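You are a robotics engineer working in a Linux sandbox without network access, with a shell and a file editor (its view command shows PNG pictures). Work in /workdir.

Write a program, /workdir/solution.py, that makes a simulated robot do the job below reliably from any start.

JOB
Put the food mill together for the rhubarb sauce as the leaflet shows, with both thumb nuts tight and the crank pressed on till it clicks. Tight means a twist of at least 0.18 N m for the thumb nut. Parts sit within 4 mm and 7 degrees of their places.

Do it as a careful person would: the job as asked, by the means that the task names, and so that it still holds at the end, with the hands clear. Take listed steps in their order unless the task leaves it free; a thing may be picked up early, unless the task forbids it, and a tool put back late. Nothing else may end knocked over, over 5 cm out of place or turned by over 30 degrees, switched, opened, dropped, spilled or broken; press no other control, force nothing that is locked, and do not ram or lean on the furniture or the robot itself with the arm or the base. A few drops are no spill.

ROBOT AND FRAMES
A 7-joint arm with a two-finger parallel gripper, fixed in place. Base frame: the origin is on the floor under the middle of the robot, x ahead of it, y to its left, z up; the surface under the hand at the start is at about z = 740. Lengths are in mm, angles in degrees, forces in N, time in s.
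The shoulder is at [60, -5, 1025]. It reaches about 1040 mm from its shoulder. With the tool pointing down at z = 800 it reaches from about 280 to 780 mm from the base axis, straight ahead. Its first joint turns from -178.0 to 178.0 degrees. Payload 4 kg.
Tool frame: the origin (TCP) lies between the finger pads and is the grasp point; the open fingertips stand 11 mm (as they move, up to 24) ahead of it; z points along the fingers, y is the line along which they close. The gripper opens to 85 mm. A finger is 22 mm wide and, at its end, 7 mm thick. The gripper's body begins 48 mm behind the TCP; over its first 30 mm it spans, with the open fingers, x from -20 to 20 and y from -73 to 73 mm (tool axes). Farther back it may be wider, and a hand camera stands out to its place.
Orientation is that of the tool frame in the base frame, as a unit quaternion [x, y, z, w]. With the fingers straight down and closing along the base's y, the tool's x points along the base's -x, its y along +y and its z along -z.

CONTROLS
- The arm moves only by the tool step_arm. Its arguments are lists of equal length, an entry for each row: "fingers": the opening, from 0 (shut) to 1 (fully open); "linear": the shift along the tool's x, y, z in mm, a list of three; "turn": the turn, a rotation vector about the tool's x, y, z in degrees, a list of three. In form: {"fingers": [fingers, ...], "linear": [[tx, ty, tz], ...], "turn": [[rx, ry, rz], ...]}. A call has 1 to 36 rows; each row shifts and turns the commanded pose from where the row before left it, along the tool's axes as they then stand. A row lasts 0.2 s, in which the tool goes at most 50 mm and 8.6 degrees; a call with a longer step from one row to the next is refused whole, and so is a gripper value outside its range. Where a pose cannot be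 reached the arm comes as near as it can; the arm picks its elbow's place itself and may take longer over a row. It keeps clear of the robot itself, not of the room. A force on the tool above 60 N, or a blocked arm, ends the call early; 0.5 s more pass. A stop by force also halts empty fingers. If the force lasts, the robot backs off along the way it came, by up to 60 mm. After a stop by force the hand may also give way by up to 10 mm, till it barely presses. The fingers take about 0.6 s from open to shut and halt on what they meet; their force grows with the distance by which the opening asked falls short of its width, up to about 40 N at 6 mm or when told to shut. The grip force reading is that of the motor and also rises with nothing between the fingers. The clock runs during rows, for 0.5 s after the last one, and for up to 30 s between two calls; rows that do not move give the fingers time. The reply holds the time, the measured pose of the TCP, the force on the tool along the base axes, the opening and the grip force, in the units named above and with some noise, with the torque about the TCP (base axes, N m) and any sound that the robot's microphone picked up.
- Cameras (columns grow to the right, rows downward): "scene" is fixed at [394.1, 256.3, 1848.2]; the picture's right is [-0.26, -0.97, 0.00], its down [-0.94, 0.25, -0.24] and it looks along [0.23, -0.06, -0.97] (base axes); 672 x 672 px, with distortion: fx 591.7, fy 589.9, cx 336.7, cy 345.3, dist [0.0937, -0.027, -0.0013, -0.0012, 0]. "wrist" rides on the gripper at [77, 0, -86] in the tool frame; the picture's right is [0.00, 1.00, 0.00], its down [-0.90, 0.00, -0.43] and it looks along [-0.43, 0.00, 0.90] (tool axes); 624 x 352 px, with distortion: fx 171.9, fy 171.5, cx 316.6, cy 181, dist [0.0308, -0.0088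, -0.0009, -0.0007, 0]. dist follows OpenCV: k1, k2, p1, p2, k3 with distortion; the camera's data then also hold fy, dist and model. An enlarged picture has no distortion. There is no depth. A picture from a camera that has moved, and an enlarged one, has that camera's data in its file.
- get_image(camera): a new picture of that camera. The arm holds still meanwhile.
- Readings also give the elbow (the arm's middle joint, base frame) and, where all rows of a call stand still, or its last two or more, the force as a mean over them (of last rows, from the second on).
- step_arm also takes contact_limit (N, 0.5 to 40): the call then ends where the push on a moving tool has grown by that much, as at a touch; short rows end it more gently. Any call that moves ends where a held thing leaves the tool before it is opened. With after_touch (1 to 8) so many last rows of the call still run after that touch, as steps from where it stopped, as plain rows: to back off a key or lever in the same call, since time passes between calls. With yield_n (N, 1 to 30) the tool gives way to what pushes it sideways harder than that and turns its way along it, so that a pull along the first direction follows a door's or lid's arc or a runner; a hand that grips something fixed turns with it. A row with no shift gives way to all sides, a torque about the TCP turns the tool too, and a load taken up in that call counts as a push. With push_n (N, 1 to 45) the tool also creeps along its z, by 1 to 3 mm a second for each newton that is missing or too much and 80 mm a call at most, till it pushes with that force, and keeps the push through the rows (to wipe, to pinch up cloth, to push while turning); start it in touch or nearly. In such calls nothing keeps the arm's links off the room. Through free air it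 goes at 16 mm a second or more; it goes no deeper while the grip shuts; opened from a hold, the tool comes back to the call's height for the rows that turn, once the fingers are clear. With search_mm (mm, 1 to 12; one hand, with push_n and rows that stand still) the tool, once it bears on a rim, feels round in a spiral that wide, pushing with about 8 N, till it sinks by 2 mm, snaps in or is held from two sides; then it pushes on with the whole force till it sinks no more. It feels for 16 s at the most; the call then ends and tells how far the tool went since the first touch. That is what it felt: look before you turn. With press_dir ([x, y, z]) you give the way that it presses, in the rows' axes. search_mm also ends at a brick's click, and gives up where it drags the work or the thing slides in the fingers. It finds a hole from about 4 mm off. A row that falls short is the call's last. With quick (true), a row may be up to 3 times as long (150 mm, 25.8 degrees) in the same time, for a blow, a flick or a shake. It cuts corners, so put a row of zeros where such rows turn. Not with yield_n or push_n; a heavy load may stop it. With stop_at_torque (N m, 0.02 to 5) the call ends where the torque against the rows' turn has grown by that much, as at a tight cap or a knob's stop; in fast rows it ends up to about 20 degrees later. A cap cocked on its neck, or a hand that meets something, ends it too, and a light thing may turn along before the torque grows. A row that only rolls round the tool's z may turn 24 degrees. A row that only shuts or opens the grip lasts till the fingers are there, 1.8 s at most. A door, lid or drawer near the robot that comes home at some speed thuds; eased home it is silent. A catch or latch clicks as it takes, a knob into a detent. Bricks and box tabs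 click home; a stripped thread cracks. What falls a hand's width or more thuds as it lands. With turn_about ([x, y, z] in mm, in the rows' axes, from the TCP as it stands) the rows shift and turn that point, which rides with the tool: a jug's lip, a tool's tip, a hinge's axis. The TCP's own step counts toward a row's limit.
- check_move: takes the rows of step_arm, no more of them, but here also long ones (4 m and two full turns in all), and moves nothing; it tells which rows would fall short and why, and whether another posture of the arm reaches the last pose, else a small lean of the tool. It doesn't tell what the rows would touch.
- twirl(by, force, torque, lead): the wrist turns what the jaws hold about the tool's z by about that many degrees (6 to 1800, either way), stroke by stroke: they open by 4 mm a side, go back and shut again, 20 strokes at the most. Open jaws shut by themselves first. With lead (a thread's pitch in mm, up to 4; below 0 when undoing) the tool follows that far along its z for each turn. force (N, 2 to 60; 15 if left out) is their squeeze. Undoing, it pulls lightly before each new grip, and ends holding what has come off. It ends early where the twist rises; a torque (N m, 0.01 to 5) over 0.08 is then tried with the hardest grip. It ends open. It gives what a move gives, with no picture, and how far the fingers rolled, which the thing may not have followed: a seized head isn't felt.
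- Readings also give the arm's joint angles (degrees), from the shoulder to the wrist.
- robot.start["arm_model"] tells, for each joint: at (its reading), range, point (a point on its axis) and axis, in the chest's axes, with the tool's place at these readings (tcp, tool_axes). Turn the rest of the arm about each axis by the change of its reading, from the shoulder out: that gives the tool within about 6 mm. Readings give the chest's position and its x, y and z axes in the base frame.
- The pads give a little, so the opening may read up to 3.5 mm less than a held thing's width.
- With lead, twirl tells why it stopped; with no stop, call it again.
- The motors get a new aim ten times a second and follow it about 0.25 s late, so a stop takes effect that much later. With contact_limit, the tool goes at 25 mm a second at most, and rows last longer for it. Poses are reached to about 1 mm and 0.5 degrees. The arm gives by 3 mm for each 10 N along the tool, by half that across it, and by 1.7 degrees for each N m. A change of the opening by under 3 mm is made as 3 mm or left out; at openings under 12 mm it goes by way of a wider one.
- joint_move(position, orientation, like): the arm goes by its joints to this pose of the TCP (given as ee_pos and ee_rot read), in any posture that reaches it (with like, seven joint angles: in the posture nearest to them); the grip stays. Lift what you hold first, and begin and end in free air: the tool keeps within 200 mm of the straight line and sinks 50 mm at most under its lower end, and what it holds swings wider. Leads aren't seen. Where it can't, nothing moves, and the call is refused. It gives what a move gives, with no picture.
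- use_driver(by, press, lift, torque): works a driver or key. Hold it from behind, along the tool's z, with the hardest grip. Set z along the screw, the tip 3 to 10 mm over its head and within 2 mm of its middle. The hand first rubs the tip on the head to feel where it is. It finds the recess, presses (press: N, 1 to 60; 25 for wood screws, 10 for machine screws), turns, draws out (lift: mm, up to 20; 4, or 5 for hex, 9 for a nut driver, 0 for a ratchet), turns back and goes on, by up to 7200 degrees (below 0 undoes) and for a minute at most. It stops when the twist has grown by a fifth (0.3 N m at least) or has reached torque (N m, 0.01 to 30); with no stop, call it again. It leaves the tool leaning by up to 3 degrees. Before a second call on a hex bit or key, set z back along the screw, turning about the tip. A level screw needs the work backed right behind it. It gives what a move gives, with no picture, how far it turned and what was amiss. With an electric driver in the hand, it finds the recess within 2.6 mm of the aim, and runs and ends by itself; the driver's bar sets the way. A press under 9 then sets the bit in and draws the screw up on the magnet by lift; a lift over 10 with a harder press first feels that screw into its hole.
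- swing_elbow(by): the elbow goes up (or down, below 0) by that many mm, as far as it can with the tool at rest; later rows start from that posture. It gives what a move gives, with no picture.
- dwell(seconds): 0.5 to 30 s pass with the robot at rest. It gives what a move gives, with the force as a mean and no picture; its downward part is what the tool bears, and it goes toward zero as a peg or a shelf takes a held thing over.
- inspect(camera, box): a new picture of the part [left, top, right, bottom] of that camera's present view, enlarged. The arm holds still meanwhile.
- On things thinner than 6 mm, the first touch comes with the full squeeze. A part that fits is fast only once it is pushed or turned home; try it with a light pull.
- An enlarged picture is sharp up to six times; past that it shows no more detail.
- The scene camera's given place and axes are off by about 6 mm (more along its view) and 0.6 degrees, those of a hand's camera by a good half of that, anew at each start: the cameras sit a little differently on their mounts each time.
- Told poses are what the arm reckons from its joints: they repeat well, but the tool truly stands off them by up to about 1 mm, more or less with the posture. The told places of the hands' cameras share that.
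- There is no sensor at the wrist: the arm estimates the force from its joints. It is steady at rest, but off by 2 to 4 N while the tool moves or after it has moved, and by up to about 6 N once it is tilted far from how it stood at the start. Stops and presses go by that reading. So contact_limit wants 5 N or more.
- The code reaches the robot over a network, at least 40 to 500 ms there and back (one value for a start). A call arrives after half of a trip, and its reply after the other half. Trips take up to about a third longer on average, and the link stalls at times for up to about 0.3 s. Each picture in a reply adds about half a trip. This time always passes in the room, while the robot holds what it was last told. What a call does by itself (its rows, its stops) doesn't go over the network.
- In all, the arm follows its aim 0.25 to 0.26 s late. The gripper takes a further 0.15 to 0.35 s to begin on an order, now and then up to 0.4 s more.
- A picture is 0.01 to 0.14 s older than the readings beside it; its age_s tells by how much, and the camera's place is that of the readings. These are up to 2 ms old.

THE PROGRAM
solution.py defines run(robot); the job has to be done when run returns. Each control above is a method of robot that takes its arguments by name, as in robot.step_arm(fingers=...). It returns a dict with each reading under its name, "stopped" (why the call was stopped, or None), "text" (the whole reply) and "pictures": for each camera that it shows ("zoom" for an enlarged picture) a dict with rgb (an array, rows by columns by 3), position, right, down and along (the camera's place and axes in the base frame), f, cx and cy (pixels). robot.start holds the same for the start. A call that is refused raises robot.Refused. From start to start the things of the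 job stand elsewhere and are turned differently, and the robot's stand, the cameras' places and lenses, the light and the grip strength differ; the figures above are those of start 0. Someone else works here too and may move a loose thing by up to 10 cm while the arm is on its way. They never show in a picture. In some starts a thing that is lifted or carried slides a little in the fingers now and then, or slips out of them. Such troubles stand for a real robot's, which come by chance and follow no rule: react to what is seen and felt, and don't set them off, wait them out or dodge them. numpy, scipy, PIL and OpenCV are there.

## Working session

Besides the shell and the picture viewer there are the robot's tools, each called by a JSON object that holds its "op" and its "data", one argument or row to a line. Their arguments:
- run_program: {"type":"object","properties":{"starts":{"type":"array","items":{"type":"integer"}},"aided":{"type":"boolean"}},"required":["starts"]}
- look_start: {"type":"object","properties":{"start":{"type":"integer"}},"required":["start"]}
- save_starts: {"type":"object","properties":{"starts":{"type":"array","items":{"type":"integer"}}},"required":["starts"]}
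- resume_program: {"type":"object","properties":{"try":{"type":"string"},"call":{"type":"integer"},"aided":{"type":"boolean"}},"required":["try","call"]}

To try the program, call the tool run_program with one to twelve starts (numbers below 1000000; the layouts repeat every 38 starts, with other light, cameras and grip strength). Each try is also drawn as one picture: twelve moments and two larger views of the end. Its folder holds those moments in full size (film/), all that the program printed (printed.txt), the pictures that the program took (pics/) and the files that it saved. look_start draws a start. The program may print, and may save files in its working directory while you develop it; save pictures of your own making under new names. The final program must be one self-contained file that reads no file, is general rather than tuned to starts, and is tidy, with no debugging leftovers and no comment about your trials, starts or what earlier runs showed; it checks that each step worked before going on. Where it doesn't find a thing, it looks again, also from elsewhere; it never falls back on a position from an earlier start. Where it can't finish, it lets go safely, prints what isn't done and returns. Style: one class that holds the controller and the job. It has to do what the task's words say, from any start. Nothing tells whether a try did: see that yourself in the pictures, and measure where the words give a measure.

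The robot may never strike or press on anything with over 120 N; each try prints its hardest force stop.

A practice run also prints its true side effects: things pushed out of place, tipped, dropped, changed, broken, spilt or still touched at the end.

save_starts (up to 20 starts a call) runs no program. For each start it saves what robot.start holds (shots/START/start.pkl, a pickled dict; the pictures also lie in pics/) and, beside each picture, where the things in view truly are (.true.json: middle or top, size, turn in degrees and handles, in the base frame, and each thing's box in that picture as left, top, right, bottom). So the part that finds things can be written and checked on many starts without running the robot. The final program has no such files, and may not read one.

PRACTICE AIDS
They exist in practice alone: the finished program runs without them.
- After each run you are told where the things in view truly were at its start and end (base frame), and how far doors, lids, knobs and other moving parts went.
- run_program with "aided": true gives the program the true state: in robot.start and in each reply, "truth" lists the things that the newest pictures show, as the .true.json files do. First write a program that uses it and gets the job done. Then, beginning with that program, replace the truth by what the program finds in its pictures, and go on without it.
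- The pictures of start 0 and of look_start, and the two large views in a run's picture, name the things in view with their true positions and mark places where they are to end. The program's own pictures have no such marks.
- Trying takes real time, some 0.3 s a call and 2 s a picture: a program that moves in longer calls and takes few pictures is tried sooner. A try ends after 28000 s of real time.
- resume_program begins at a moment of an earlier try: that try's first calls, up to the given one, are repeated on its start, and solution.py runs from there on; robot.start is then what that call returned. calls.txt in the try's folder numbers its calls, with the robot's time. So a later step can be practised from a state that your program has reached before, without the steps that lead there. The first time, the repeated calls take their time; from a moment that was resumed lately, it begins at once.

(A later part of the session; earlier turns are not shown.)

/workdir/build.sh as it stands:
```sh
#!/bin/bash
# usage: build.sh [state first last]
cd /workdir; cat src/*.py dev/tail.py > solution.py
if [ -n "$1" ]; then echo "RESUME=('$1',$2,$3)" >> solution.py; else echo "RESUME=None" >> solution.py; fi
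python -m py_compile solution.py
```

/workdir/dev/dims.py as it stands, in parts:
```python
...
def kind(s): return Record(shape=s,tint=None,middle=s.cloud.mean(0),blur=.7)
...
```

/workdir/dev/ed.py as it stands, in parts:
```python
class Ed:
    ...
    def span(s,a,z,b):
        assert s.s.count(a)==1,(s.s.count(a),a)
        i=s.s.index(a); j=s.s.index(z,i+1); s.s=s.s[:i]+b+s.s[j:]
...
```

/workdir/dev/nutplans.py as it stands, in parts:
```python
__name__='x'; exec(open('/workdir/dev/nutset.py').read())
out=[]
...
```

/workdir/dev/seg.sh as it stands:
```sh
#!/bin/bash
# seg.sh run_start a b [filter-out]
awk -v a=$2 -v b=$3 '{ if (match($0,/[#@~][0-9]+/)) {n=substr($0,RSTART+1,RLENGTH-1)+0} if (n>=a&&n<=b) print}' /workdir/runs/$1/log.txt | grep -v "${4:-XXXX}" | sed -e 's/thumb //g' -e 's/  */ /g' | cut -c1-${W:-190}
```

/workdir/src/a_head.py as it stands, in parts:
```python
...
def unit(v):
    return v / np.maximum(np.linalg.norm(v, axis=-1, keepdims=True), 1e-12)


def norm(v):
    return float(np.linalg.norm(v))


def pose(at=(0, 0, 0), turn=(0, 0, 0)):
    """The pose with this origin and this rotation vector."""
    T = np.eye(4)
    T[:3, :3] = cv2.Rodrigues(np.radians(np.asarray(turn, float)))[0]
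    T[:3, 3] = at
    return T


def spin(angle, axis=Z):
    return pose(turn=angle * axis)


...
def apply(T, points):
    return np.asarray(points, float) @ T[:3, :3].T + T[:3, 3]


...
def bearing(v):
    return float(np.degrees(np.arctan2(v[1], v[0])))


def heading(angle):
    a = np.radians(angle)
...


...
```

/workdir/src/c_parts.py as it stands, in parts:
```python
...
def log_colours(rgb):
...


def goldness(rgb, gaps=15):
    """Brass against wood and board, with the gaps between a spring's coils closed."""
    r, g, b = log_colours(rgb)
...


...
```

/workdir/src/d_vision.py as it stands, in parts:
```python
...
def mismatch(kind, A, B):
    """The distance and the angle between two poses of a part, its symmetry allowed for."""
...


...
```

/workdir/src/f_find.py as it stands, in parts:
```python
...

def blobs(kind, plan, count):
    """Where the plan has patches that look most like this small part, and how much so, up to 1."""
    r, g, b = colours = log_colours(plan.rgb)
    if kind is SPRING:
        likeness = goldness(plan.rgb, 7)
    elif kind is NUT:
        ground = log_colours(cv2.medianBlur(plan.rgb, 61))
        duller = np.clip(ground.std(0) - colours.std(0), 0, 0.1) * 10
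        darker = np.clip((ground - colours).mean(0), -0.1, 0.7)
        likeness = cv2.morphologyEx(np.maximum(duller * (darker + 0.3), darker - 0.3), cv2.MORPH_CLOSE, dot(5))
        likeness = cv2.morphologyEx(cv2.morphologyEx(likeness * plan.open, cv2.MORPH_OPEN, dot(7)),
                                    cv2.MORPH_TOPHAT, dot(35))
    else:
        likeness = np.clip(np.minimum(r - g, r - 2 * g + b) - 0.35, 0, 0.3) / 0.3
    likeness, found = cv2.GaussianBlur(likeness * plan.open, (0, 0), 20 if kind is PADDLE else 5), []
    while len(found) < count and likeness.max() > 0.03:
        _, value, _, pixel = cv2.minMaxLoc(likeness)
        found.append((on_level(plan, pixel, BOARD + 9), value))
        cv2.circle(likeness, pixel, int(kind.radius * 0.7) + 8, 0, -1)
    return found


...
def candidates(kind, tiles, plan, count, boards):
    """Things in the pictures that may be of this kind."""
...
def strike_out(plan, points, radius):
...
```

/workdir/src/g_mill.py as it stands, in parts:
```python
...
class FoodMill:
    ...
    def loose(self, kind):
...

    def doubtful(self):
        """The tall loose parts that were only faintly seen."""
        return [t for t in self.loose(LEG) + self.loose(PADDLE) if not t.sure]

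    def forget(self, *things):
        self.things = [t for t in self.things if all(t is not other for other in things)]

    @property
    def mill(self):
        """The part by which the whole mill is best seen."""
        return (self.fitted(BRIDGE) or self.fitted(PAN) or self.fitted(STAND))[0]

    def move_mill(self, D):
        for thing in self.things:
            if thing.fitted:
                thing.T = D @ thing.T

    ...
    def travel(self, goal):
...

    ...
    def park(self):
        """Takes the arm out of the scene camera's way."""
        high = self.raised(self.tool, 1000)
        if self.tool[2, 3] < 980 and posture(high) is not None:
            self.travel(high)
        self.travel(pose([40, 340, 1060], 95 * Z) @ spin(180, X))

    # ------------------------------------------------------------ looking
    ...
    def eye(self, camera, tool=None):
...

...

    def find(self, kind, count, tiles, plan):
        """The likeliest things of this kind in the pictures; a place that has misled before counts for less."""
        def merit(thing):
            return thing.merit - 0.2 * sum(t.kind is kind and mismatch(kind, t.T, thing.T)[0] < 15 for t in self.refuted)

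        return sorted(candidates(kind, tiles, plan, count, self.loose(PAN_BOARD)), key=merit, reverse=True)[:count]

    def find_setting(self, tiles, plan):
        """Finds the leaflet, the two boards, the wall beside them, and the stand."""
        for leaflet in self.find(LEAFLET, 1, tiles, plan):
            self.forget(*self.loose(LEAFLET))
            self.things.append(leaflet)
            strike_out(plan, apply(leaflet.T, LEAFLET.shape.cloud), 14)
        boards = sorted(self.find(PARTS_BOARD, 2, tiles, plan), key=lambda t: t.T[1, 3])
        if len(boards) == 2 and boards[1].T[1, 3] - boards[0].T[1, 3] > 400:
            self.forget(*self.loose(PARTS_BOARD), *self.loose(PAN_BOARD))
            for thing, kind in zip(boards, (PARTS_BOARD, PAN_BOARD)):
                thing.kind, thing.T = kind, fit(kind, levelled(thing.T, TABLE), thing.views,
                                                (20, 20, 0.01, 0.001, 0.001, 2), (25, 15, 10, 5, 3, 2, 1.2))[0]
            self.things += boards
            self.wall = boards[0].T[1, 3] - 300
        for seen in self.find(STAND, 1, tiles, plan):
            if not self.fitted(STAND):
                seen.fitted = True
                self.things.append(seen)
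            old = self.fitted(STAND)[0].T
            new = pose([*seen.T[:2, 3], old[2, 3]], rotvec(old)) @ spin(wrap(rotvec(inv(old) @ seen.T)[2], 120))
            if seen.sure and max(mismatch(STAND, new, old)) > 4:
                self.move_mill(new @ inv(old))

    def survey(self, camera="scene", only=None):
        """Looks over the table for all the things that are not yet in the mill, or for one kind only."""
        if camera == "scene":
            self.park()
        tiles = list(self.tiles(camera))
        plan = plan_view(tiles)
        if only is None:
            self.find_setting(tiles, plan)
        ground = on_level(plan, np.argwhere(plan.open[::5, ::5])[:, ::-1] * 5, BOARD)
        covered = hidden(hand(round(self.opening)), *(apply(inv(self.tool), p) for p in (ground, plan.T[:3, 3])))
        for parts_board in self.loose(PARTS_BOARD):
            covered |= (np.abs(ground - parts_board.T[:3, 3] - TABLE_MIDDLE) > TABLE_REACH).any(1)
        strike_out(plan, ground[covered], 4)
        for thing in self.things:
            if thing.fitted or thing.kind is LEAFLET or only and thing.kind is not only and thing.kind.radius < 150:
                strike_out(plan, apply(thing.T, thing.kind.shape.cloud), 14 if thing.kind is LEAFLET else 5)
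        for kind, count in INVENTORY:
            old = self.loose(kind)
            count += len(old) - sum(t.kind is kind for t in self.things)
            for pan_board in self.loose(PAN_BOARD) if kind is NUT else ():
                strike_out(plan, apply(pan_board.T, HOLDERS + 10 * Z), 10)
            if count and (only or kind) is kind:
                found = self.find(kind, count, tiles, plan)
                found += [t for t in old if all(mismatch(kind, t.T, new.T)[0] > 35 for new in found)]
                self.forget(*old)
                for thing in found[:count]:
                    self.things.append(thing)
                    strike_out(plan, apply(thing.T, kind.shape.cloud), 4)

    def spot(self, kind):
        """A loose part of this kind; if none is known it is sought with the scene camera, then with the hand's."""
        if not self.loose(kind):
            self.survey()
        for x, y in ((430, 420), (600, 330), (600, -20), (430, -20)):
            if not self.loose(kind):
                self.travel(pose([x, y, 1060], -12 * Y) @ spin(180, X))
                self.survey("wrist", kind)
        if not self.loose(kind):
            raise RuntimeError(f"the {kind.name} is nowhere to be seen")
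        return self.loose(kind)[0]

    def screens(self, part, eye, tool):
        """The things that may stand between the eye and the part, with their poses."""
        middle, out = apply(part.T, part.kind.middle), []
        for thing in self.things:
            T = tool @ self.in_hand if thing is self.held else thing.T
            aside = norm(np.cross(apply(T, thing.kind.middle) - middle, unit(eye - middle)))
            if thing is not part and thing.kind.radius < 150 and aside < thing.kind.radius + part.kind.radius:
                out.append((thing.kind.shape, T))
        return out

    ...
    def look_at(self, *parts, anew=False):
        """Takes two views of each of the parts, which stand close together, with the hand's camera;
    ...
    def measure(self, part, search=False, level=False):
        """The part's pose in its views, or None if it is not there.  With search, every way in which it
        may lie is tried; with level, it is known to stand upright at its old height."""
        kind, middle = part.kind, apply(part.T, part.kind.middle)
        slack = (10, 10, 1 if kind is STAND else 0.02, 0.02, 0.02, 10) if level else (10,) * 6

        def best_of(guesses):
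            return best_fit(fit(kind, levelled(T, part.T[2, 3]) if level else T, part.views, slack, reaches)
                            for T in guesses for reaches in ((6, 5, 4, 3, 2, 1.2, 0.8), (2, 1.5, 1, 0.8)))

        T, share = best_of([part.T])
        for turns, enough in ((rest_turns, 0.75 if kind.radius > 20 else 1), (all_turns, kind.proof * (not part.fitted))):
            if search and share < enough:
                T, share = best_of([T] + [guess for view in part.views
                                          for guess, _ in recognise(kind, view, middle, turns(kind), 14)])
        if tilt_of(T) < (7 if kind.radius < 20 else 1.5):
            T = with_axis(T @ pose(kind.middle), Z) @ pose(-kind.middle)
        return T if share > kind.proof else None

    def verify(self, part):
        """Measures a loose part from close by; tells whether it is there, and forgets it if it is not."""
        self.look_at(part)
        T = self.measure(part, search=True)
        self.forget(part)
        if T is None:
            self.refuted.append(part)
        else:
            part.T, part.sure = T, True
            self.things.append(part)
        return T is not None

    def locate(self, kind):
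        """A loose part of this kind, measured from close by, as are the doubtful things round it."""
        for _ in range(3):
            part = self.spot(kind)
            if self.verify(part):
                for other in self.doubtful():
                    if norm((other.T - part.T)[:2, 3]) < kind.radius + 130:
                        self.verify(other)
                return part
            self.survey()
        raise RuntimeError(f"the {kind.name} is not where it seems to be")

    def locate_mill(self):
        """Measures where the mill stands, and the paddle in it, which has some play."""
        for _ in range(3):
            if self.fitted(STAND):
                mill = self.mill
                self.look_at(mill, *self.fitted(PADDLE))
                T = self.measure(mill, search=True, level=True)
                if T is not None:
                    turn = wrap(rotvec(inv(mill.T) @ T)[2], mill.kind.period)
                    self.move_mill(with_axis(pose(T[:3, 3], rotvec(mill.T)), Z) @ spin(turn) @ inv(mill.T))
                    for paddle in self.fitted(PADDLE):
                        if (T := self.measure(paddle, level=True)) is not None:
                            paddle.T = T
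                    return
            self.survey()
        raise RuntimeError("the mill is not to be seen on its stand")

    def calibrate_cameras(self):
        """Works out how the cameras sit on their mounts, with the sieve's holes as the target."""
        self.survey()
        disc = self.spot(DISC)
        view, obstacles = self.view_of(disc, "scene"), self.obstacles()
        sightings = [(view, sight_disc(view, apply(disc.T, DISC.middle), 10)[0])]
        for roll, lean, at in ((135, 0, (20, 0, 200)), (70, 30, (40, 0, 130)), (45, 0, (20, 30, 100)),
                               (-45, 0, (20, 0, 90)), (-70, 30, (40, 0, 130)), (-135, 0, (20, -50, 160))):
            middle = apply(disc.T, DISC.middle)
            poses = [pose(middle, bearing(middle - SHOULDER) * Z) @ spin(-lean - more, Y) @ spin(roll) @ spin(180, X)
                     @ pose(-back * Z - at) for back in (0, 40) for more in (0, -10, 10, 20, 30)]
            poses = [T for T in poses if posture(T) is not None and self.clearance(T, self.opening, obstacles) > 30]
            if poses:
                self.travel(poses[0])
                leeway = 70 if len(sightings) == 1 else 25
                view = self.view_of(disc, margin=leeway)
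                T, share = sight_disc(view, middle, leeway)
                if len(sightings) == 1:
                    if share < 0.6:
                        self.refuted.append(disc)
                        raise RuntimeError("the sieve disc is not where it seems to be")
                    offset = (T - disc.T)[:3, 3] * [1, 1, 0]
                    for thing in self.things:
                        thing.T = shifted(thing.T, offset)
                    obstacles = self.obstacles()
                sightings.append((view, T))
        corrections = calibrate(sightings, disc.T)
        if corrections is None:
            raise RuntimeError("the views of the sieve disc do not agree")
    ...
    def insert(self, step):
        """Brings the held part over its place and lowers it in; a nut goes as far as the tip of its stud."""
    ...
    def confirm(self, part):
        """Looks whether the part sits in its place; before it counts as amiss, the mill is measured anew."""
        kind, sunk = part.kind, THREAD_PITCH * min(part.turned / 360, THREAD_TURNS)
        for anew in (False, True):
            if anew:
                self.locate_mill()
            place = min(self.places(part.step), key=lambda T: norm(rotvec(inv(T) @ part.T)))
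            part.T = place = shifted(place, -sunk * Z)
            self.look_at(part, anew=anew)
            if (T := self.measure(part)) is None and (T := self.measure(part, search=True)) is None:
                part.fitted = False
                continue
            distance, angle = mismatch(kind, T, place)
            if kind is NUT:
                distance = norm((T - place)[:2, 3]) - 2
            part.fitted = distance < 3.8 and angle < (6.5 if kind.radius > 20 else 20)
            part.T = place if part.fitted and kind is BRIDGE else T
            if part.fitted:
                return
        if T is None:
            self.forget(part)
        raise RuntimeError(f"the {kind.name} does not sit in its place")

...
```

```bash
cd /workdir && cat > /tmp/e2.py <<'EOF'
import sys; sys.path.insert(0,'/workdir/dev'); from ed import Ed
with Ed('src/f_find.py') as e:
    e.span('def blobs(kind, plan, count):','    likeness, found = ','''def greyness(plan):
    """Small patches that are darker than the ground or bluer than any mixture of the table's and the boards' hues."""
    r, g, b = colours = log_colours(plan.rgb)
    hues = np.dstack([r - g, g - b])
    ranked = hues[plan.open > 0][np.argsort((r - g)[plan.open > 0])]
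    green, brown = (np.median(share, axis=0) for share in (ranked[:len(ranked) // 8], ranked[len(ranked) // 2:]))
    bluer = np.clip(((hues - green) @ unit((brown - green)[::-1] * [1, -1]) - 0.06) / 0.12, 0, 1)
    darker = np.clip((log_colours(cv2.medianBlur(plan.rgb, 61)) - colours).mean(0), 0, 0.7)
    grey = cv2.morphologyEx(np.maximum(bluer * (darker + 0.4), darker - 0.45) / 2, cv2.MORPH_CLOSE, dot(5))
    return cv2.morphologyEx(cv2.morphologyEx(grey * plan.open, cv2.MORPH_OPEN, dot(7)), cv2.MORPH_TOPHAT, dot(35))


def blobs(kind, plan, count):
    """Where the plan has patches that look most like this small part, and how much so, up to 1."""
    if kind is SPRING:
        likeness = goldness(plan.rgb, 7)
    elif kind is NUT:
        likeness = greyness(plan)
    else:
        r, g, b = log_colours(plan.rgb)
        likeness = np.clip(np.minimum(r - g, r - 2 * g + b) - 0.35, 0, 0.3) / 0.3
''')
    e('int(kind.radius * 0.7) + 8','int(kind.radius * 0.7) + 10')
with Ed('src/g_mill.py') as e:
    e('''        """Takes the arm out of the scene camera's way."""
''','''        """Takes the arm out of the scene camera's way: to the left, and further back than that camera."""
''')
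    e('''        self.travel(pose([40, 340, 1060], 95 * Z) @ spin(180, X))
''','''        side = np.clip(bearing(self.eye("scene")[:3, 3] - SHOULDER) + 25, 95, 140)
        self.travel(pose(SHOULDER + 340 * heading(side) + 35 * Z, side * Z) @ spin(180, X))
''')
    e.span('    def find(self, kind','    def find_setting','''    def find(self, kind, count, tiles, plan):
        """The likeliest things of this kind in the pictures, leaving out those that a close look has refuted."""
        found = [thing for thing in candidates(kind, tiles, plan, count, self.loose(PAN_BOARD))
                 if all(t.kind is not kind or mismatch(kind, t.T, thing.T)[0] > 15 for t in self.refuted)]
        return sorted(found, key=lambda thing: -thing.merit)[:count]

''')
    e('''            for pan_board in self.loose(PAN_BOARD) if kind is NUT else ():
                strike_out(plan, apply(pan_board.T, HOLDERS + 10 * Z), 10)
''','''            if kind is NUT:
                strike_out(plan, self.fixtures(), 3)
''')
    e('''    def forget(self, *things):''','''    def fixtures(self):
        """Points of the holders, pegs and rests on the boards."""
        clouds = [apply(t.T, t.kind.shape.cloud) for t in self.loose(PARTS_BOARD) + self.loose(PAN_BOARD)]
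        points = np.concatenate(clouds + [np.zeros((0, 3))])
        return points[points[:, 2] > BOARD + 2]

    def forget(self, *things):''')
    e.span('    def spot(self, kind):','    def screens','''    def sightings(self, kind):
        """The likeliest loose part of this kind, again and again: as it is known, as the scene camera shows it,
        then as the hand's camera shows it from all over the table."""
        yield from self.loose(kind)[:1]
        for _ in range(2):
            self.survey()
            if not self.loose(kind):
                break
            yield self.loose(kind)[0]
        for x, y in ((430, -100), (600, -100), (600, 330), (430, 420)):
            self.travel(pose([x, y, 1060], -12 * Y) @ spin(180, X))
            self.survey("wrist", kind)
            yield from self.loose(kind)[:1]
        self.refuted = []
        raise RuntimeError(f"the {kind.name} is nowhere to be seen")

''')
    e.span('    def locate(self, kind):','    def locate_mill','''    def locate(self, kind):
        """A loose part of this kind, measured from close by, as are the doubtful things round it."""
        part = next(filter(self.verify, self.sightings(kind)))
        for other in self.doubtful():
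            if norm((other.T - part.T)[:2, 3]) < kind.radius + 130:
                self.verify(other)
        return part

''')
    e('''        disc = self.spot(DISC)
''','''        disc = next(self.sightings(DISC))
''')
    e('''                        self.refuted.append(disc)
''','''                        self.refute(disc)
''')
    e.span('    def verify(self, part):','    def locate(self','''    def verify(self, part):
        """Measures a loose part from close by; tells whether it is there, and forgets it if it is not."""
        self.look_at(part)
        T = self.measure(part, search=True)
        if T is None or part.kind is NUT and (np.linalg.norm(self.fixtures() - apply(T, NUT.middle), axis=1) < 9).any():
            self.refute(part)
            return False
        self.forget(part)
        part.T, part.sure = T, True
        self.things.append(part)
        return True

''')
    e('''    @property
    def mill(self):''','''    def refute(self, thing):
        self.forget(thing)
        self.refuted.append(thing)

    @property
    def mill(self):''')
    e('''        return T if share > kind.proof else None
''','''        return T if share > kind.proof and apply(T, kind.shape.cloud)[:, 2].min() > TABLE - 6 else None
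''')
EOF
python /tmp/e2.py && ./build.sh; grep -n "sightings\|refuted" src/g_mill.py; W=170 dev/seg.sh 025_start81 615 830 "swing\|rise\|twist" | head -120
```

```text
15:        self.things, self.refuted, self.shunned = [], [], []
42:        self.refuted.append(thing)
258:        """The likeliest things of this kind in the pictures, leaving out those that a close look has refuted."""
260:                 if all(t.kind is not kind or mismatch(kind, t.T, thing.T)[0] > 15 for t in self.refuted)]
315:    def sightings(self, kind):
328:        self.refuted = []
417:        part = next(filter(self.verify, self.sightings(kind)))
443:        disc = next(self.sightings(DISC))
445:        sightings = [(view, sight_disc(view, apply(disc.T, DISC.middle), 10)[0])]
454:                leeway = 70 if len(sightings) == 1 else 25
457:                if len(sightings) == 1:
465:                sightings.append((view, T))
466:        corrections = calibrate(sightings, disc.T)
@622 mill bridge share 0.89 at [543.9 136.9 884.2] tilt 0.0 yaw 111.9 moved [5.1 0.2] err [-2.1 3.9 -1.8] ttilt 0 tyaw -68
@632 measure bridge share 0.90 at [545.9 132.2 884.2] tilt 0.0 yaw 111.8 moved [0.2 0. ] err [-0.1 -0.8 -1.8] ttilt 0 tyaw -68
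@632 measure paddle share 0.89 at [545.3 133.5 877.3] tilt 0.0 yaw 116.3 moved [0.1 0.1] err [-0.7 -0.5 -0.7] ttilt 0 tyaw 116
@636 hold nut share 0.73 at [573. 63.9 923.6] tilt 0.1 yaw -158.2 moved [1. 0.1] err [-0. -0.1 0.6] ttilt 1 tyaw 95
 in hand vs plan [ 0.22 -0. 0.94 0. 0.06 0.43] pitch -40 bite 6 lean 40
 #637 insert t1037 p[577.8,52.7,935.3] F[1.8,0.7,-0.7] w24.4 g29.8 q[-12,49,1,65,-32,92,-48]
 #638 insert t1038 p[577.7,53.0,924.0] F[1.1,0.1,0.1] w24.4 g29.8 q[-12,50,1,65,-32,90,-48] cont=8
 #639 catch_stud t1041 p[579.4,52.1,923.2] F[-0.2,0.1,-0.5] w24.4 g29.6 q[-12,50,1,65,-32,90,-48]
 #640 catch_stud t1043 p[579.0,52.6,923.3] F[0.1,0.7,-1.4] w24.4 g30.2 q[-12,50,1,65,-32,90,-48]
 #641 catch_stud t1046 p[578.6,52.9,921.9] F[0.5,0.1,-0.3] w23.9 g29.8 q[-12,50,1,65,-32,90,-47]
 #642 catch_stud t1048 p[578.5,52.9,922.4] F[-0.3,0.1,0.1] w23.9 g30.0 q[-12,50,1,65,-32,90,-47]
 #643 catch_stud t1050 p[578.5,52.5,921.4] F[0.0,0.6,-0.8] w23.9 g30.1 q[-12,50,1,66,-32,90,-47]
 #644 catch_stud t1053 p[578.6,52.9,921.5] F[0.0,0.9,-0.1] w23.9 g29.8 q[-12,50,1,65,-32,90,-48]
 #645 catch_stud t1055 p[578.9,52.8,921.1] F[-0.7,0.6,1.9] w23.9 g29.7 q[-12,50,1,65,-32,90,-47]
 #646 catch_stud t1057 p[578.4,52.7,921.0] F[-1.0,-0.3,2.1] w23.9 g29.8 q[-12,50,0,65,-32,90,-47]
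 #647 catch_stud t1058 p[578.4,52.7,921.0] F[-0.9,-0.4,2.1] w23.9 g30.1 q[-12,50,0,65,-32,90,-47]
@648 hold nut share 0.70 at [573.9 63.9 903.8] tilt 0.1 yaw -158.2 moved [0.2 0.1] err [-0.1 -0.1 0.8] ttilt 0 tyaw 93
 in hand vs plan [ 0.22 -0. 1.17 -0. 0.03 0.54] pitch -40 bite 6 lean 40
@649 mill bridge share 0.87 at [545.3 139.4 884.2] tilt 0.0 yaw 111.1 moved [7.2 0.7] err [-2.7 5.4 -2.8] ttilt 0 tyaw -69
Setback: the nut did not go in
== begin 10 nut call 650 rt 1938 cpu 73
@660 measure bridge share 0.89 at [545.9 133.3 884.2] tilt 0.0 yaw 111.7 moved [1.1 0.1] err [-0.1 -0.7 -1.8] ttilt 0 tyaw -68
@660 measure paddle share 0.89 at [546.1 133.3 877.3] tilt 0.0 yaw 116.3 moved [1.6 0.1] err [-0.9 0.3 -0.7] ttilt 0 tyaw 116
@666 mill bridge share 0.78 at [549.6 132.3 884.2] tilt 0.0 yaw 111.6 moved [3.8 0.1] err [ 3.6 -1.7 -1.8] ttilt 0 tyaw -68
@678 measure bridge share 0.90 at [546. 133.3 884.2] tilt 0.0 yaw 111.7 moved [0.1 0. ] err [-0. -0.7 -1.8] ttilt 0 tyaw -68
@678 measure paddle share 0.89 at [546.3 133.2 877.3] tilt 0.0 yaw 116.3 moved [0.1 0. ] err [-0.7 0.2 -0.7] ttilt 0 tyaw 116
@684 hold nut share 0.71 at [574.1 64.2 923.3] tilt 0.1 yaw 66.7 moved [0.8 0.1] err [ 0.1 0.2 -0.7] ttilt 4 tyaw -45
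 in hand vs plan [ 0.22 -0. 2.02 0.01 0.08 0.39] pitch -40 bite 6 lean 40
 #685 insert t1112 p[561.7,69.7,936.0] F[-2.7,-3.0,1.2] w23.7 g29.9 q[24,21,0,120,73,30,70]
 #686 insert t1113 p[561.8,69.3,925.0] F[-2.8,-2.5,1.0] w23.7 g30.0 q[25,23,0,120,76,29,66] cont=8
 #687 catch_stud t1115 p[562.6,69.1,925.0] F[-1.4,-2.4,1.0] w23.7 g29.8 q[25,23,0,120,76,29,66]
 #688 catch_stud t1118 p[562.3,69.4,924.2] F[-2.0,-2.4,0.1] w23.7 g29.5 q[25,23,0,120,77,29,65]
 #689 catch_stud t1120 p[563.0,68.9,923.6] F[-1.7,-1.9,0.6] w23.7 g29.6 q[25,23,0,120,77,29,65]
 #690 catch_stud t1122 p[562.7,68.8,921.6] F[-2.1,-3.2,-2.9] w23.7 g28.8 q[25,23,1,120,78,29,64]
 #691 catch_stud t1125 p[562.7,69.2,922.0] F[-3.1,-3.0,1.6] w23.9 g29.9 q[25,23,1,120,77,29,64]
 #692 catch_stud t1127 p[562.6,69.4,922.0] F[-3.1,-3.4,3.1] w23.9 g30.6 q[25,23,1,120,78,29,64]
 #693 catch_stud t1130 p[562.7,69.7,922.0] F[-3.6,-3.2,4.7] w23.9 g29.8 q[25,23,1,120,77,29,64]
 #694 catch_stud t1132 p[562.5,69.4,921.9] F[-2.8,-2.6,6.9] w23.9 g29.7 q[25,23,1,121,78,29,64]
 #695 catch_stud t1133 p[562.7,69.7,921.9] F[-2.7,-2.7,7.0] w23.9 g30.2 q[25,23,1,121,78,29,64]
@696 hold nut share 0.73 at [575.1 64.4 903.1] tilt 0.2 yaw 66.8 moved [1.3 0. ] err [ 2.1 -0.6 -0.9] ttilt 2 tyaw -45
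 in hand vs plan [ 0.22 -0. 3.3 0.01 0.08 0.39] pitch -40 bite 6 lean 40
@697 mill bridge share 0.82 at [549.3 133.6 884.2] tilt 0.0 yaw 112.0 moved [3.3 0.3] err [ 4.3 -0.4 -1.8] ttilt 0 tyaw -68
Setback: the nut did not go in
== begin 10 nut call 698 rt 2151 cpu 75
@711 hold nut share 0.72 at [453. 437.1 796.6] tilt 89.9 yaw -87.1 moved [1.7 0.1] err [-0. 0.1 -1.4] ttilt 89 tyaw 94
 in hand vs plan [ 0.22 -0. 1.62 0.01 0.14 0.4 ] pitch -40 bite 6 lean 50
 #712 set_down t1158 p[435.9,435.8,777.4] F[-2.8,-3.4,0.1] w23.7 g29.5 q[72,54,1,106,93,45,-153] cont=7
 #713 set_down t1160 p[436.0,436.0,772.2] F[-2.8,-3.3,0.7] w23.7 g29.6 q[72,54,1,106,94,45,-154] cont=7
 #714 set_fingers t1161 p[436.0,435.9,772.2] F[-3.0,-3.3,0.8] w36.8 g0.0 q[72,54,1,106,94,45,-154]
 ~720 truth new nut [453.0, 436.0, 760.0] 93.0 90
@725 measure bridge share 0.76 at [544.2 134.2 884.2] tilt 0.0 yaw 111.8 moved [2. 0.1] err [ 0.2 0.2 -1.8] ttilt 0 tyaw -68
@725 measure paddle share 0.90 at [543.6 134.6 877.3] tilt 0.0 yaw 125.1 moved [1. 8.7] err [-0.4 -0.4 0.3] ttilt 0 tyaw 125
@731 measure nut share 0.78 at [452.8 436.5 759.7] tilt 89.0 yaw -74.7 moved [0.8 0.9] err [-0.2 0.5 -0.3] ttilt 90 tyaw 93
 #732 set_fingers t1185 p[394.8,461.0,855.5] F[-0.2,-0.2,-0.9] w36.8 g0.1 q[56,37,3,94,0,34,-142]
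 #738 reach_for t1200 p[434.1,434.1,773.8] F[-2.8,-2.7,0.4] w36.8 g0.1 q[72,53,1,109,100,43,17] cont=9
 #739 set_fingers t1201 p[434.0,434.0,773.9] F[-2.7,-3.0,0.5] w23.7 g30.2 q[72,53,1,109,100,43,17]
@739 pre nut share 0.86 at [453. 436.3 759.7] tilt 89.0 yaw 92.8 moved [0.3 0. ] err [-0. 0.3 -0.3] ttilt 90 tyaw 93
@741 hold nut share 0.92 at [452.5 436.4 791.4] tilt 89.0 yaw 92.7 moved [0.2 0.1] err [-0.5 0.4 -0.6] ttilt 90 tyaw 92
 in hand vs plan [-0.18 -0.01 0.05 0.04 -0.11 0.36] pitch 40 bite 2 lean 49
@753 mill bridge share 0.91 at [543.9 135.1 884.2] tilt 0.0 yaw 112.0 moved [1. 0.2] err [-0.1 1.1 -1.8] ttilt 0 tyaw -68
@754 hold nut share 0.74 at [572.2 64.7 925. ] tilt 0.3 yaw 21.6 moved [0.7 0. ] err [-0.8 0.7 1. ] ttilt 6 tyaw 89
 in hand vs plan [-0.18 -0.01 -0.61 0.04 -0.12 0.41] pitch 40 bite 2 lean 40
 #755 insert t1227 p[577.0,54.2,937.0] F[-0.5,0.0,-0.3] w23.7 g29.7 q[-14,49,-2,64,-31,91,130]
 #756 insert t1228 p[576.8,53.8,926.2] F[-0.4,1.0,-0.5] w23.7 g29.6 q[-14,50,-2,65,-30,90,131] cont=8
 #757 catch_stud t1230 p[577.9,54.1,925.1] F[-0.3,0.4,-1.5] w23.7 g30.6 q[-14,50,-2,65,-30,90,131]
 #758 catch_stud t1233 p[577.4,54.3,924.9] F[0.2,1.2,-1.5] w23.7 g30.0 q[-14,50,-2,65,-30,90,131]
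 #759 catch_stud t1235 p[578.1,53.9,924.7] F[0.3,0.6,-0.8] w23.7 g29.6 q[-14,50,-3,65,-30,90,131]
 #760 catch_stud t1238 p[577.8,54.2,924.7] F[0.4,0.0,2.0] w23.7 g29.6 q[-14,50,-3,65,-30,90,131]
 #761 catch_stud t1240 p[578.5,54.2,924.6] F[-0.5,-0.1,3.5] w23.7 g29.9 q[-14,50,-3,65,-30,90,131]
 #762 catch_stud t1242 p[578.2,54.4,924.5] F[-0.5,-0.6,4.5] w23.7 g30.0 q[-14,50,-3,65,-30,90,131]
 #763 catch_stud t1243 p[576.8,54.2,924.5] F[-0.1,-1.3,4.3] w23.7 g29.9 q[-14,50,-3,65,-30,89,131]
 ~764 truth new mill pan [536.0, 136.0, 861.0] 112.0 0
 ~764 truth new sieve disc [544.0, 140.0, 841.0] 80.0 0
 ~764 truth new mill paddle [544.0, 140.0, 878.0] 126.0 1
 ~764 truth new mill spring [543.0, 141.0, 872.0] 22.0 1
 ~764 truth new mill bridge [543.0, 139.0, 887.0] -68.0 0
 ~764 truth new nut [516.0, 208.0, 898.0] -77.0 0
@764 hold nut share 0.88 at [570.6 69.6 902. ] tilt 0.1 yaw 21.9 moved [4.8 0. ] err [-0.4 -0.4 -3. ] ttilt 4 tyaw 88
 in hand vs plan [-0.18 -0.01 4.17 0.03 -0.12 0.45] pitch 40 bite 2 lean 40
Setback: the nut did not go in
== begin 10 nut call 765 rt 2379 cpu 79
@775 measure bridge share 0.76 at [542.4 138.6 884.2] tilt 0.0 yaw 111.5 moved [3.8 0.5] err [-0.6 -0.4 -2.8] ttilt 0 tyaw -68
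@775 measure paddle share 0.88 at [543. 140.4 877.3] tilt 0.0 yaw 126.0 moved [1.8 1.2] err [ 0. 0.4 -0.7] ttilt 0 tyaw 126
@781 mill bridge share 0.94 at [542.7 139.6 884.2] tilt 0.0 yaw 111.8 moved [1. 0.3] err [-0.3 0.6 -2.8] ttilt 0 tyaw -68
@782 hold nut share 0.89 at [569. 69.6 924.1] tilt 0.2 yaw -53.8 moved [0. 0.1] err [ 0. -0.4 -2.9] ttilt 3 tyaw 14
 in hand vs plan [-0.18 -0.01 4.2 0.05 -0.13 0.56] pitch 40 bite 2 lean 40
 #783 insert t1270 p[557.0,60.6,941.1] F[-2.1,-2.9,-0.3] w23.7 g29.0 q[-9,20,1,121,-72,30,110]
 #784 insert t1271 p[556.7,60.6,929.7] F[-0.2,-3.1,-0.7] w23.7 g29.7 q[-10,21,0,122,-76,29,114] cont=8
 #785 catch_stud t1273 p[557.7,61.0,929.1] F[-2.6,-2.6,0.0] w23.7 g29.7 q[-10,21,0,121,-76,29,114]
 #786 catch_stud t1275 p[557.7,60.5,927.8] F[-1.8,-1.9,-0.3] w23.7 g30.3 q[-10,22,0,122,-77,29,115]
 #787 catch_stud t1278 p[557.6,60.3,927.5] F[-1.5,-1.7,0.0] w23.7 g29.6 q[-10,22,0,122,-77,29,115]
 #788 catch_stud t1280 p[558.3,61.0,926.7] F[-2.0,-2.8,-1.3] w23.7 g30.0 q[-10,22,-1,122,-77,28,115]
 #789 catch_stud t1282 p[557.8,60.8,926.0] F[-2.4,-2.0,-0.5] w23.7 g29.8 q[-10,22,-1,122,-77,28,115]
 #790 catch_stud t1285 p[557.6,60.6,925.0] F[-1.7,-2.6,-0.5] w23.7 g29.7 q[-10,22,-1,122,-78,28,116]
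 #791 catch_stud t1287 p[557.4,60.8,924.1] F[-1.3,-2.6,0.6] w23.7 g29.5 q[-11,22,-1,122,-78,28,116]
 #792 catch_stud t1290 p[557.7,60.3,924.1] F[-2.6,-3.5,3.2] w23.7 g29.6 q[-11,22,-1,122,-78,28,116]
 #793 catch_stud t1292 p[557.4,60.3,923.9] F[-3.0,-2.5,3.8] w23.7 g30.3 q[-11,22,-1,122,-79,28,117]
 #794 catch_stud t1294 p[557.8,60.4,923.9] F[-2.6,-3.2,4.2] w23.7 g29.8 q[-11,22,-1,122,-79,28,117]
 #795 catch_stud t1297 p[558.4,60.5,924.1] F[-2.6,-3.3,5.6] w23.7 g29.7 q[-11,22,-1,122,-80,28,118]
 #796 catch_stud t1299 p[558.4,60.4,924.1] F[-1.8,-3.0,6.6] w23.7 g29.5 q[-11,22,-1,122,-80,28,118]
 #797 catch_stud t1300 p[557.5,60.0,923.4] F[-1.1,-3.1,6.7] w23.7 g30.3 q[-11,22,-1,122,-80,28,118]
@798 hold nut share 0.82 at [570.7 69.8 901.3] tilt 0.3 yaw -53.3 moved [0.4 0. ] err [-0.3 -0.2 -2.7] ttilt 1 tyaw 14
 in hand vs plan [-0.18 -0.01 3.82 0.05 -0.13 0.61] pitch 40 bite 2 lean 40
@799 mill bridge share 0.75 at [543.2 137.5 884.2] tilt 0.0 yaw 112.1 moved [2.2 0.3] err [-2.8 5.5 -2.8] ttilt 1 tyaw -68
 #801 set_fingers t1305 p[561.1,82.7,924.1] F[-2.4,-2.1,0.2] w36.8 g0.0 q[59,37,40,103,-154,-42,82]
 ~807 truth new nut [573.0, 74.0, 900.0] -68.0 38
@810 measure nut share 0.37 at [571.7 66.3 902.1] tilt 8.7 yaw -54.2 moved [2.7 8.7] err [-1.3 -7.7 2.1] ttilt 38 tyaw -68
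@810 measure nut share 0.87 at [573. 72.9 900.3] tilt 44.6 yaw -0.6 moved [ 4.8 44.6] err [ 0. -1.1 0.3] ttilt 38 tyaw -68
@818 measure bridge share 0.84 at [544.8 132.3 884.2] tilt 0.0 yaw 111.5 moved [5.4 0.6] err [-1.2 -0.7 -1.8] ttilt 0 tyaw -68
@818 measure paddle share 0.91 at [545.6 133.5 877.3] tilt 0.0 yaw 125.8 moved [0.6 0.2] err [-0.4 -0.5 0.3] ttilt 0 tyaw 126
@824 measure nut share 0.31 at [571.5 62.6 903.1] tilt 3.4 yaw 6.9 moved [1.4 3.4] err [ -1.5 -11.4 3.1] ttilt 38 tyaw -68
@824 measure nut share 0.81 at [572.9 73.5 899.9] tilt 37.8 yaw 0.3 moved [10.3 37.8] err [-0.1 -0.5 -0.1] ttilt 38 tyaw -68
Setback: the nut does not sit in its place
== begin 10 nut call 825 rt 2583 cpu 83
```

```bash
cd /workdir && W=150 dev/seg.sh 025_start77 466 486 "swing\|rise\|twist" ; W=150 dev/seg.sh 025_start86 488 507 "swing\|rise\|twist"; for s in 76 77 78 79 80 81 82 83 84 86 87; do echo "== $s"; awk '/begin 9 /{f=1} /begin 11 /{f=0} f' runs/025_start$s/log.txt | grep -A3 "catch_stud" | grep -v "catch_stud\|^--\|twist" | sed -e 's/thumb //' -e 's/  */ /g' -e 's/at \[[^]]*\]//' -e 's/yaw [-0-9.]*//' | awk '/hold nut/{printf "%s %s err%s %s %s %s |",$1,$5,$12,$13,$14,$15} /in hand/{printf " %s %s %s %s |",$(NF-3),$(NF-2),$(NF-1),$NF} /mill bridge/{$1=$2=$3="";print} /Setback/{print "SETBACK"}' | cut -c1-190; done
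```

```text
@469 mill bridge share 0.84 at [625.8 215.2 884.7] tilt 0.0 yaw 94.9 moved [0.6 0.1] err [-0.2 0.2 -1.3] ttilt 0 tyaw -85
@470 hold nut share 0.88 at [619.4 289.3 924. ] tilt 0.1 yaw -84.9 moved [0.6 0. ] err [0.4 0.3 0. ] ttilt 0 tyaw -107
 in hand vs plan [ 0.57 -0.02 -0.14 0.1 0.17 -0.04] pitch 0 bite 6 lean 0
 #471 insert t800 p[619.0,289.0,938.0] F[-0.6,-1.2,1.4] w23.7 g34.8 q[27,50,0,50,0,81,-22]
 #472 insert t801 p[619.0,289.0,927.5] F[-0.7,-1.4,0.8] w23.7 g34.8 q[27,50,0,51,0,79,-22] cont=8
 #473 catch_stud t804 p[619.8,289.1,926.4] F[-0.3,-0.7,0.7] w23.7 g34.3 q[27,50,0,51,0,79,-22]
 #474 catch_stud t806 p[619.4,288.2,926.0] F[-0.4,0.0,1.2] w23.7 g34.8 q[27,50,0,51,0,79,-22]
 #475 catch_stud t809 p[619.4,288.7,925.4] F[1.2,-0.4,1.0] w23.7 g34.5 q[28,50,1,51,0,80,-22]
 #476 catch_stud t811 p[619.5,287.9,923.6] F[-0.9,0.5,1.7] w23.7 g35.0 q[27,50,0,52,0,78,-22]
 #477 catch_stud t814 p[618.8,287.7,923.7] F[-1.0,1.3,2.6] w23.7 g34.6 q[27,50,0,52,0,78,-22]
 #478 catch_stud t816 p[619.0,288.2,923.6] F[-1.9,0.2,3.3] w23.7 g34.7 q[27,50,0,52,0,78,-22]
 #479 catch_stud t819 p[618.9,288.1,923.6] F[-2.4,0.2,3.9] w23.7 g34.6 q[27,50,0,52,0,78,-22]
 #480 catch_stud t821 p[618.7,288.2,923.5] F[-1.0,-0.7,5.2] w23.7 g34.7 q[27,50,0,52,0,78,-22]
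 #481 catch_stud t824 p[618.8,288.1,923.4] F[-1.1,-0.4,7.7] w23.7 g35.0 q[27,50,0,52,0,78,-22]
 #482 catch_stud t826 p[618.9,288.1,923.4] F[-1.3,-0.3,8.8] w23.7 g35.0 q[27,50,0,52,0,78,-22]
 #483 catch_stud t828 p[618.7,288.2,923.4] F[-0.8,-0.2,8.6] w23.7 g34.7 q[27,50,0,52,0,78,-22]
@484 hold nut share 0.91 at [619.4 288.3 903.3] tilt 0.6 yaw -84.8 moved [0. 0.] err [0.4 0.3 0.3] ttilt 0 tyaw -107
 in hand vs plan [ 0.57 -0.02 -0.18 0.09 0.18 -0.06] pitch 0 bite 6 lean 0
@485 mill bridge share 0.90 at [625.1 212.2 884.7] tilt 0.0 yaw 94.8 moved [3. 0.1] err [-0.9 -1.8 -1.3] ttilt 0 tyaw -85
Setback: the nut did not go in
== begin 9 nut call 486 rt 1276 cpu 66
@488 hold nut share 0.85 at [756.7 255.2 925.6] tilt 0.2 yaw -29.9 moved [0.2 0. ] err [-0.3 0.2 0.6] ttilt 0 tyaw -55
 in hand vs plan [-0.24 0.05 0.16 -0.22 -0.01 -0.03] pitch 20 bite 6 lean 20
 #489 insert t943 p[754.1,250.0,939.2] F[1.6,1.7,0.6] w24.0 g40.3 q[14,56,1,40,-17,71,50]
 #490 insert t945 p[754.0,250.1,927.7] F[1.3,1.3,0.5] w24.0 g40.1 q[14,56,1,41,-17,70,51] cont=8
 #491 catch_stud t948 p[754.8,250.2,927.5] F[0.8,1.8,0.0] w24.0 g39.6 q[14,56,1,41,-17,70,51]
 #492 catch_stud t950 p[754.5,250.5,926.8] F[1.0,2.1,0.6] w23.7 g39.5 q[14,56,1,41,-17,70,51]
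 #493 catch_stud t953 p[754.5,250.5,926.1] F[1.7,1.3,-0.1] w23.7 g40.3 q[14,56,1,41,-17,70,51]
 #494 catch_stud t956 p[754.3,249.3,925.2] F[1.2,1.9,-0.9] w23.7 g39.8 q[14,56,1,41,-17,69,51]
 #495 catch_stud t959 p[754.2,249.9,924.2] F[1.4,1.4,-0.6] w23.7 g39.8 q[14,56,1,42,-17,69,51]
 #496 catch_stud t961 p[754.2,249.9,923.3] F[1.2,1.3,-0.3] w23.7 g39.0 q[14,56,1,42,-17,69,51]
 #497 catch_stud t964 p[754.0,250.9,923.4] F[0.7,1.7,-0.4] w23.7 g40.2 q[14,56,1,42,-17,69,51]
 #498 catch_stud t967 p[754.8,250.9,921.3] F[0.9,1.5,-3.2] w23.7 g39.2 q[14,56,1,42,-16,69,51]
 #499 catch_stud t970 p[753.7,250.4,921.9] F[0.6,1.5,-0.2] w23.7 g39.6 q[14,56,1,42,-16,69,51]
 #500 catch_stud t972 p[753.9,250.5,920.9] F[1.9,0.0,0.5] w23.7 g40.2 q[14,56,1,42,-16,68,51]
 #501 catch_stud t975 p[753.8,250.3,920.8] F[1.0,0.6,1.8] w23.7 g40.4 q[14,56,1,42,-16,68,51]
 #502 catch_stud t978 p[753.7,250.5,920.8] F[0.1,1.1,1.8] w23.7 g39.9 q[14,56,1,42,-16,68,51]
 #503 catch_stud t981 p[754.4,250.9,920.7] F[0.9,1.4,3.4] w23.7 g39.9 q[14,56,1,42,-16,68,51]
 #504 catch_stud t983 p[753.9,250.8,920.7] F[0.4,1.0,4.6] w23.7 g39.8 q[14,56,1,42,-16,68,51]
 #505 catch_stud t985 p[753.1,251.1,920.5] F[0.8,1.2,4.2] w23.7 g39.8 q[14,56,1,43,-16,68,51]
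@506 hold nut share 0.88 at [755.6 255.3 904. ] tilt 0.2 yaw -29.9 moved [3.2 0. ] err [0.6 0.3 1. ] ttilt 0 tyaw -53
 in hand vs plan [-0.24 0.05 -3. -0.22 -0. -0.09] pitch 20 bite 6 lean 20
Setback: the nut did not go in
== begin 9 nut call 507 rt 1505 cpu 73
== 76
@507 0.83 errerr [0.4 0.2 0.7] | bite 4 lean 26 |   share 0.75 tilt 0.0 moved [1.3 0.3] err [-3.2 -0.8 -1.4] ttilt 1 tyaw 29
@733 0.87 errerr [-0.1 0.6 -0.2] | bite 6 lean 0 |   share 0.86 tilt 0.0 moved [0.9 0.3] err [-0.3 0.5 -0.4] ttilt 0 tyaw 28
== 77
@484 0.91 err[0.4 0.3 0.3] ttilt | bite 6 lean 0 |   share 0.90 tilt 0.0 moved [3. 0.1] err [-0.9 -1.8 -1.3] ttilt 0 tyaw -85
@515 0.82 errerr [-0.5 1.2 0.5] | bite 6 lean 0 |   share 0.62 tilt 0.0 moved [2. 0.3] err [ 1.5 -0.5 -2.3] ttilt 0 tyaw -86
@673 0.81 errerr [1.7 0.2 2.2] | bite 6 lean 0 |   share 0.82 tilt 0.0 moved [1.2 0.5] err [-0.6 -0.3 -1.3] ttilt 0 tyaw -85
== 78
@526 0.84 errerr [ 0.3 -0. | bite 6 lean 0 |   share 0.84 tilt 0.0 moved [1. 0.5] err [-0.9 -0.3 -0.5] ttilt 0 tyaw -165
@690 0.91 errerr [0.6 0.8 1.4] | bite 2 lean 10 |   share 0.57 tilt 0.0 moved [0.5 0.1] err [ 1. -0. -0.6] ttilt 0 tyaw -166
== 79
@491 0.77 errerr [-0.3 1.5 2.4] | bite 6 lean 0 |   share 0.83 tilt 0.0 moved [1.4 0.2] err [-2.1 -1.3 -1.6] ttilt 0 tyaw -178
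== 80
@471 0.85 err[1.1 0.2 1.4] ttilt | bite 6 lean 0 |   share 0.85 tilt 0.0 moved [2.1 0.6] err [ 0.2 1.7 -2. ] ttilt 0 tyaw -123
@627 0.83 errerr [1.3 0.4 2.2] | bite 6 lean 0 |   share 0.44 tilt 0.0 moved [2.2 1.5] err [-1. 1.9 -1. ] ttilt 0 tyaw -121
== 81
@483 0.86 errerr [-0.4 -0.2 -0.7] | bite 6 lean 0 |   share 0.86 tilt 0.0 moved [1.5 0.8] err [-0.2 -2.8 -1.8] ttilt 0 tyaw -68
@648 0.70 err[-0.1 -0.1 0.8] ttilt | bite 6 lean 40 |   share 0.87 tilt 0.0 moved [7.2 0.7] err [-2.7 5.4 -2.8] ttilt 0 tyaw -69
@696 0.73 errerr [ 2.1 -0.6 | bite 6 lean 40 |   share 0.82 tilt 0.0 moved [3.3 0.3] err [ 4.3 -0.4 -1.8] ttilt 0 tyaw -68
@798 0.82 errerr [-0.3 -0.2 -2.7] | bite 2 lean 40 |   share 0.75 tilt 0.0 moved [2.2 0.3] err [-2.8 5.5 -2.8] ttilt 1 tyaw -68
@868 0.90 errerr [ 0.1 -0.4 | bite 6 lean 10 |   share 0.87 tilt 0.0 moved [1.4 1.7] err [-1.7 1.1 -1.8] ttilt 0 tyaw -70
== 82
@491 0.84 errerr [-0.7 0.4 1.5] | bite 2 lean 5 |   share 0.86 tilt 0.0 moved [1.4 0.7] err [ 0.5 -1.2 -0.4] ttilt 0 tyaw -157
@645 0.86 errerr [0.2 0.5 0.3] | bite 6 lean 0 |   share 0.87 tilt 0.0 moved [0.5 0.2] err [ 0.7 -1. -1.4] ttilt 0 tyaw -157
== 83
@583 0.79 errerr [ 0.2 0.2 | bite 6 lean 1 |   share 0.72 tilt 0.0 moved [1.5 1.5] err [ 2.3 -1.1 -1.5] ttilt 1 tyaw 148
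@731 0.88 errerr [-0.2 -0.3 -0.9] | bite 6 lean 0 |   share 0.75 tilt 0.0 moved [1.4 1.7] err [ 0.5 1. -0.5] ttilt 0 tyaw 149
== 84
@583 0.88 errerr [-0.3 0.5 0.2] | bite 6 lean 10 |   share 0.70 tilt 0.0 moved [2. 0.1] err [-0.8 -2. -1.5] ttilt 0 tyaw 77
@738 0.81 errerr [0.3 0.2 0.8] | bite 6 lean 5 |   share 0.79 tilt 0.0 moved [0.3 0.4] err [-1.3 0.4 -0.5] ttilt 0 tyaw 76
== 86
@506 0.88 errerr [0.6 0.3 1. | bite 6 lean 20 |SETBACK
@535 0.86 errerr [0.5 1.2 1.3] | bite 6 lean 20 |   share 0.57 tilt 0.0 moved [0.5 0.5] err [ 1.5 1.3 -0.5] ttilt 0 tyaw 45
@729 0.71 err[2.4 0.6 2.7] ttilt | bite 6 lean 0 |   share 0.78 tilt 0.0 moved [0.1 0. ] err [ 0. 1.2 -1.5] ttilt 0 tyaw 45
== 87
@491 0.78 errerr [ 0.3 -0.8 | bite 6 lean 0 |   share 0.87 tilt 0.0 moved [1.6 0.5] err [ 0.7 -0.3 -0.9] ttilt 0 tyaw -149
@645 0.78 errerr [-0.9 1.9 0.9] | bite 4 lean 20 |   share 0.80 tilt 0.0 moved [1.1 0. ] err [ 0.9 -0.3 -0.9] ttilt 0 tyaw -149
```

```bash
cd /workdir && cat dev/exp4.py; for r in 021 022 023; do echo "== $r"; grep -v "^  #\|~" runs/${r}_start45/log.txt | sed -e 's/thumb //' -e 's/  */ /g' | cut -c1-200 | tail -n 22; done
```

```text
def nut_truth(s):
    s.robot.inspect(camera='wrist',box=[200,100,420,300])
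    c=apply(s.tool@s.in_hand,NUT.middle); t=min((t for t in s.robot.truth if 'nut' in t['name']),key=lambda t:norm(c-t['centre']))
    b=[t for t in s.robot.truth if 'bridge' in t['name']][0]
    return f"n{t['centre']}t{t['tilt']} b{b['centre']}t{b['tilt']}".replace('.0','').replace(', ',',')
def _insert(s,step):
    kind,grip=step.kind,s.held.grip
    index=s.best_goal(s.places(step),grip.G,grip.width,step.clear+18,s.obstacles(),twists_of(kind))[1]
    over=lambda h: s.places(step)[index]@pose(h*Z)@inv(s.in_hand)
    off=lambda: ((s.tool@s.in_hand-s.places(step)[index])[:3,3]@(s.tool[:3,:3]*[1,1,-1])).round(1)
    s.travel(over(22)); s.check_mill(); s.check_hold(); s.glide(over(5),20)
    EXP(s,over,off)
    raise SystemExit
Dev.insert=_insert
_run=run
def run(robot):
    try: _run(robot)
    except SystemExit: pass
== 021
== begin 9 nut call 614 rt 815 cpu 2
@622 measure bridge share 0.80 at [527.5 146.5 884.9] tilt 0.0 yaw 28.8 moved [0.9 0.3] err [ 0.5 -0.5 -1.1] ttilt 0 tyaw -151
@622 measure paddle share 0.93 at [527.1 147.2 876.9] tilt 0.0 yaw 28.3 moved [1.1 0.4] err [ 0.1 -0.8 -0.1] ttilt 0 tyaw -152
@628 measure nut share 0.88 at [ 630.7 -164.8 754.6] tilt 1.7 yaw -0.0 moved [2.7 1.4] err [-0.3 -0.8 -1.4] ttilt 0 tyaw 87
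@634 pre nut share 0.89 at [ 631.1 -164.6 754.6] tilt 0.0 yaw -90.0 moved [0.5 0. ] err [ 0.1 -0.6 -1.4] ttilt 0 tyaw 87
@636 hold nut share 0.91 at [ 631.4 -165.4 787.4] tilt 0.0 yaw -90.0 moved [0.1 0. ] err [ 0.4 -0.4 -0.6] ttilt 0 tyaw 87
 in hand vs plan [ 0.42 0. -0.38 0. -0.1 -0.08] pitch 0 bite 6 lean 0
@642 mill bridge share 0.92 at [527.9 146.5 884.9] tilt 0.0 yaw 28.8 moved [0.5 0. ] err [ 0.9 -0.5 -1.1] ttilt 0 tyaw -151
@643 hold nut share 0.88 at [592.1 181.7 925. ] tilt 0.2 yaw 28.9 moved [0.2 0. ] err [ 0.1 -0.3 -1. ] ttilt 0 tyaw -154
 in hand vs plan [ 0.42 0.01 -0.6 -0. -0.08 -0.06] pitch 0 bite 6 lean 0
== 022
== 023
== begin 9 nut call 614 rt 0 cpu 1
@622 measure bridge share 0.80 at [527.6 146.7 884.9] tilt 0.0 yaw 28.8 moved [1.2 0.3] err [ 0.6 -0.3 -1.1] ttilt 0 tyaw -151
@622 measure paddle share 0.93 at [527.2 147.5 876.9] tilt 0.0 yaw 28.3 moved [1.1 0.4] err [ 0.2 -0.5 -0.1] ttilt 0 tyaw -152
@628 measure nut share 0.88 at [ 630.8 -164.9 754.4] tilt 1.4 yaw 1.6 moved [2.9 1.7] err [-0.2 -0.9 -1.6] ttilt 0 tyaw 87
@634 pre nut share 0.90 at [ 631.1 -164.7 754.4] tilt 0.0 yaw -88.4 moved [0.4 0. ] err [ 0.1 -0.7 -1.6] ttilt 0 tyaw 87
@636 hold nut share 0.91 at [ 631.1 -165.5 786.9] tilt 0.1 yaw -88.4 moved [0.1 0. ] err [ 0.1 -0.5 -1.1] ttilt 0 tyaw 87
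 in hand vs plan [ 0.11 0. -0.18 -0. -0.09 -0.11] pitch 0 bite 6 lean 0
@642 mill bridge share 0.90 at [527.9 146.5 884.9] tilt 0.0 yaw 28.8 moved [0.4 0. ] err [ 0.9 -0.5 -1.1] ttilt 0 tyaw -151
@643 hold nut share 0.89 at [592.3 182.6 924.6] tilt 0.3 yaw 28.8 moved [0.2 0. ] err [ 0.3 -0.4 -1.4] ttilt 0 tyaw -156
 in hand vs plan [ 0.11 0.01 -0.01 -0.01 -0.06 -0.11] pitch 0 bite 6 lean 0
```

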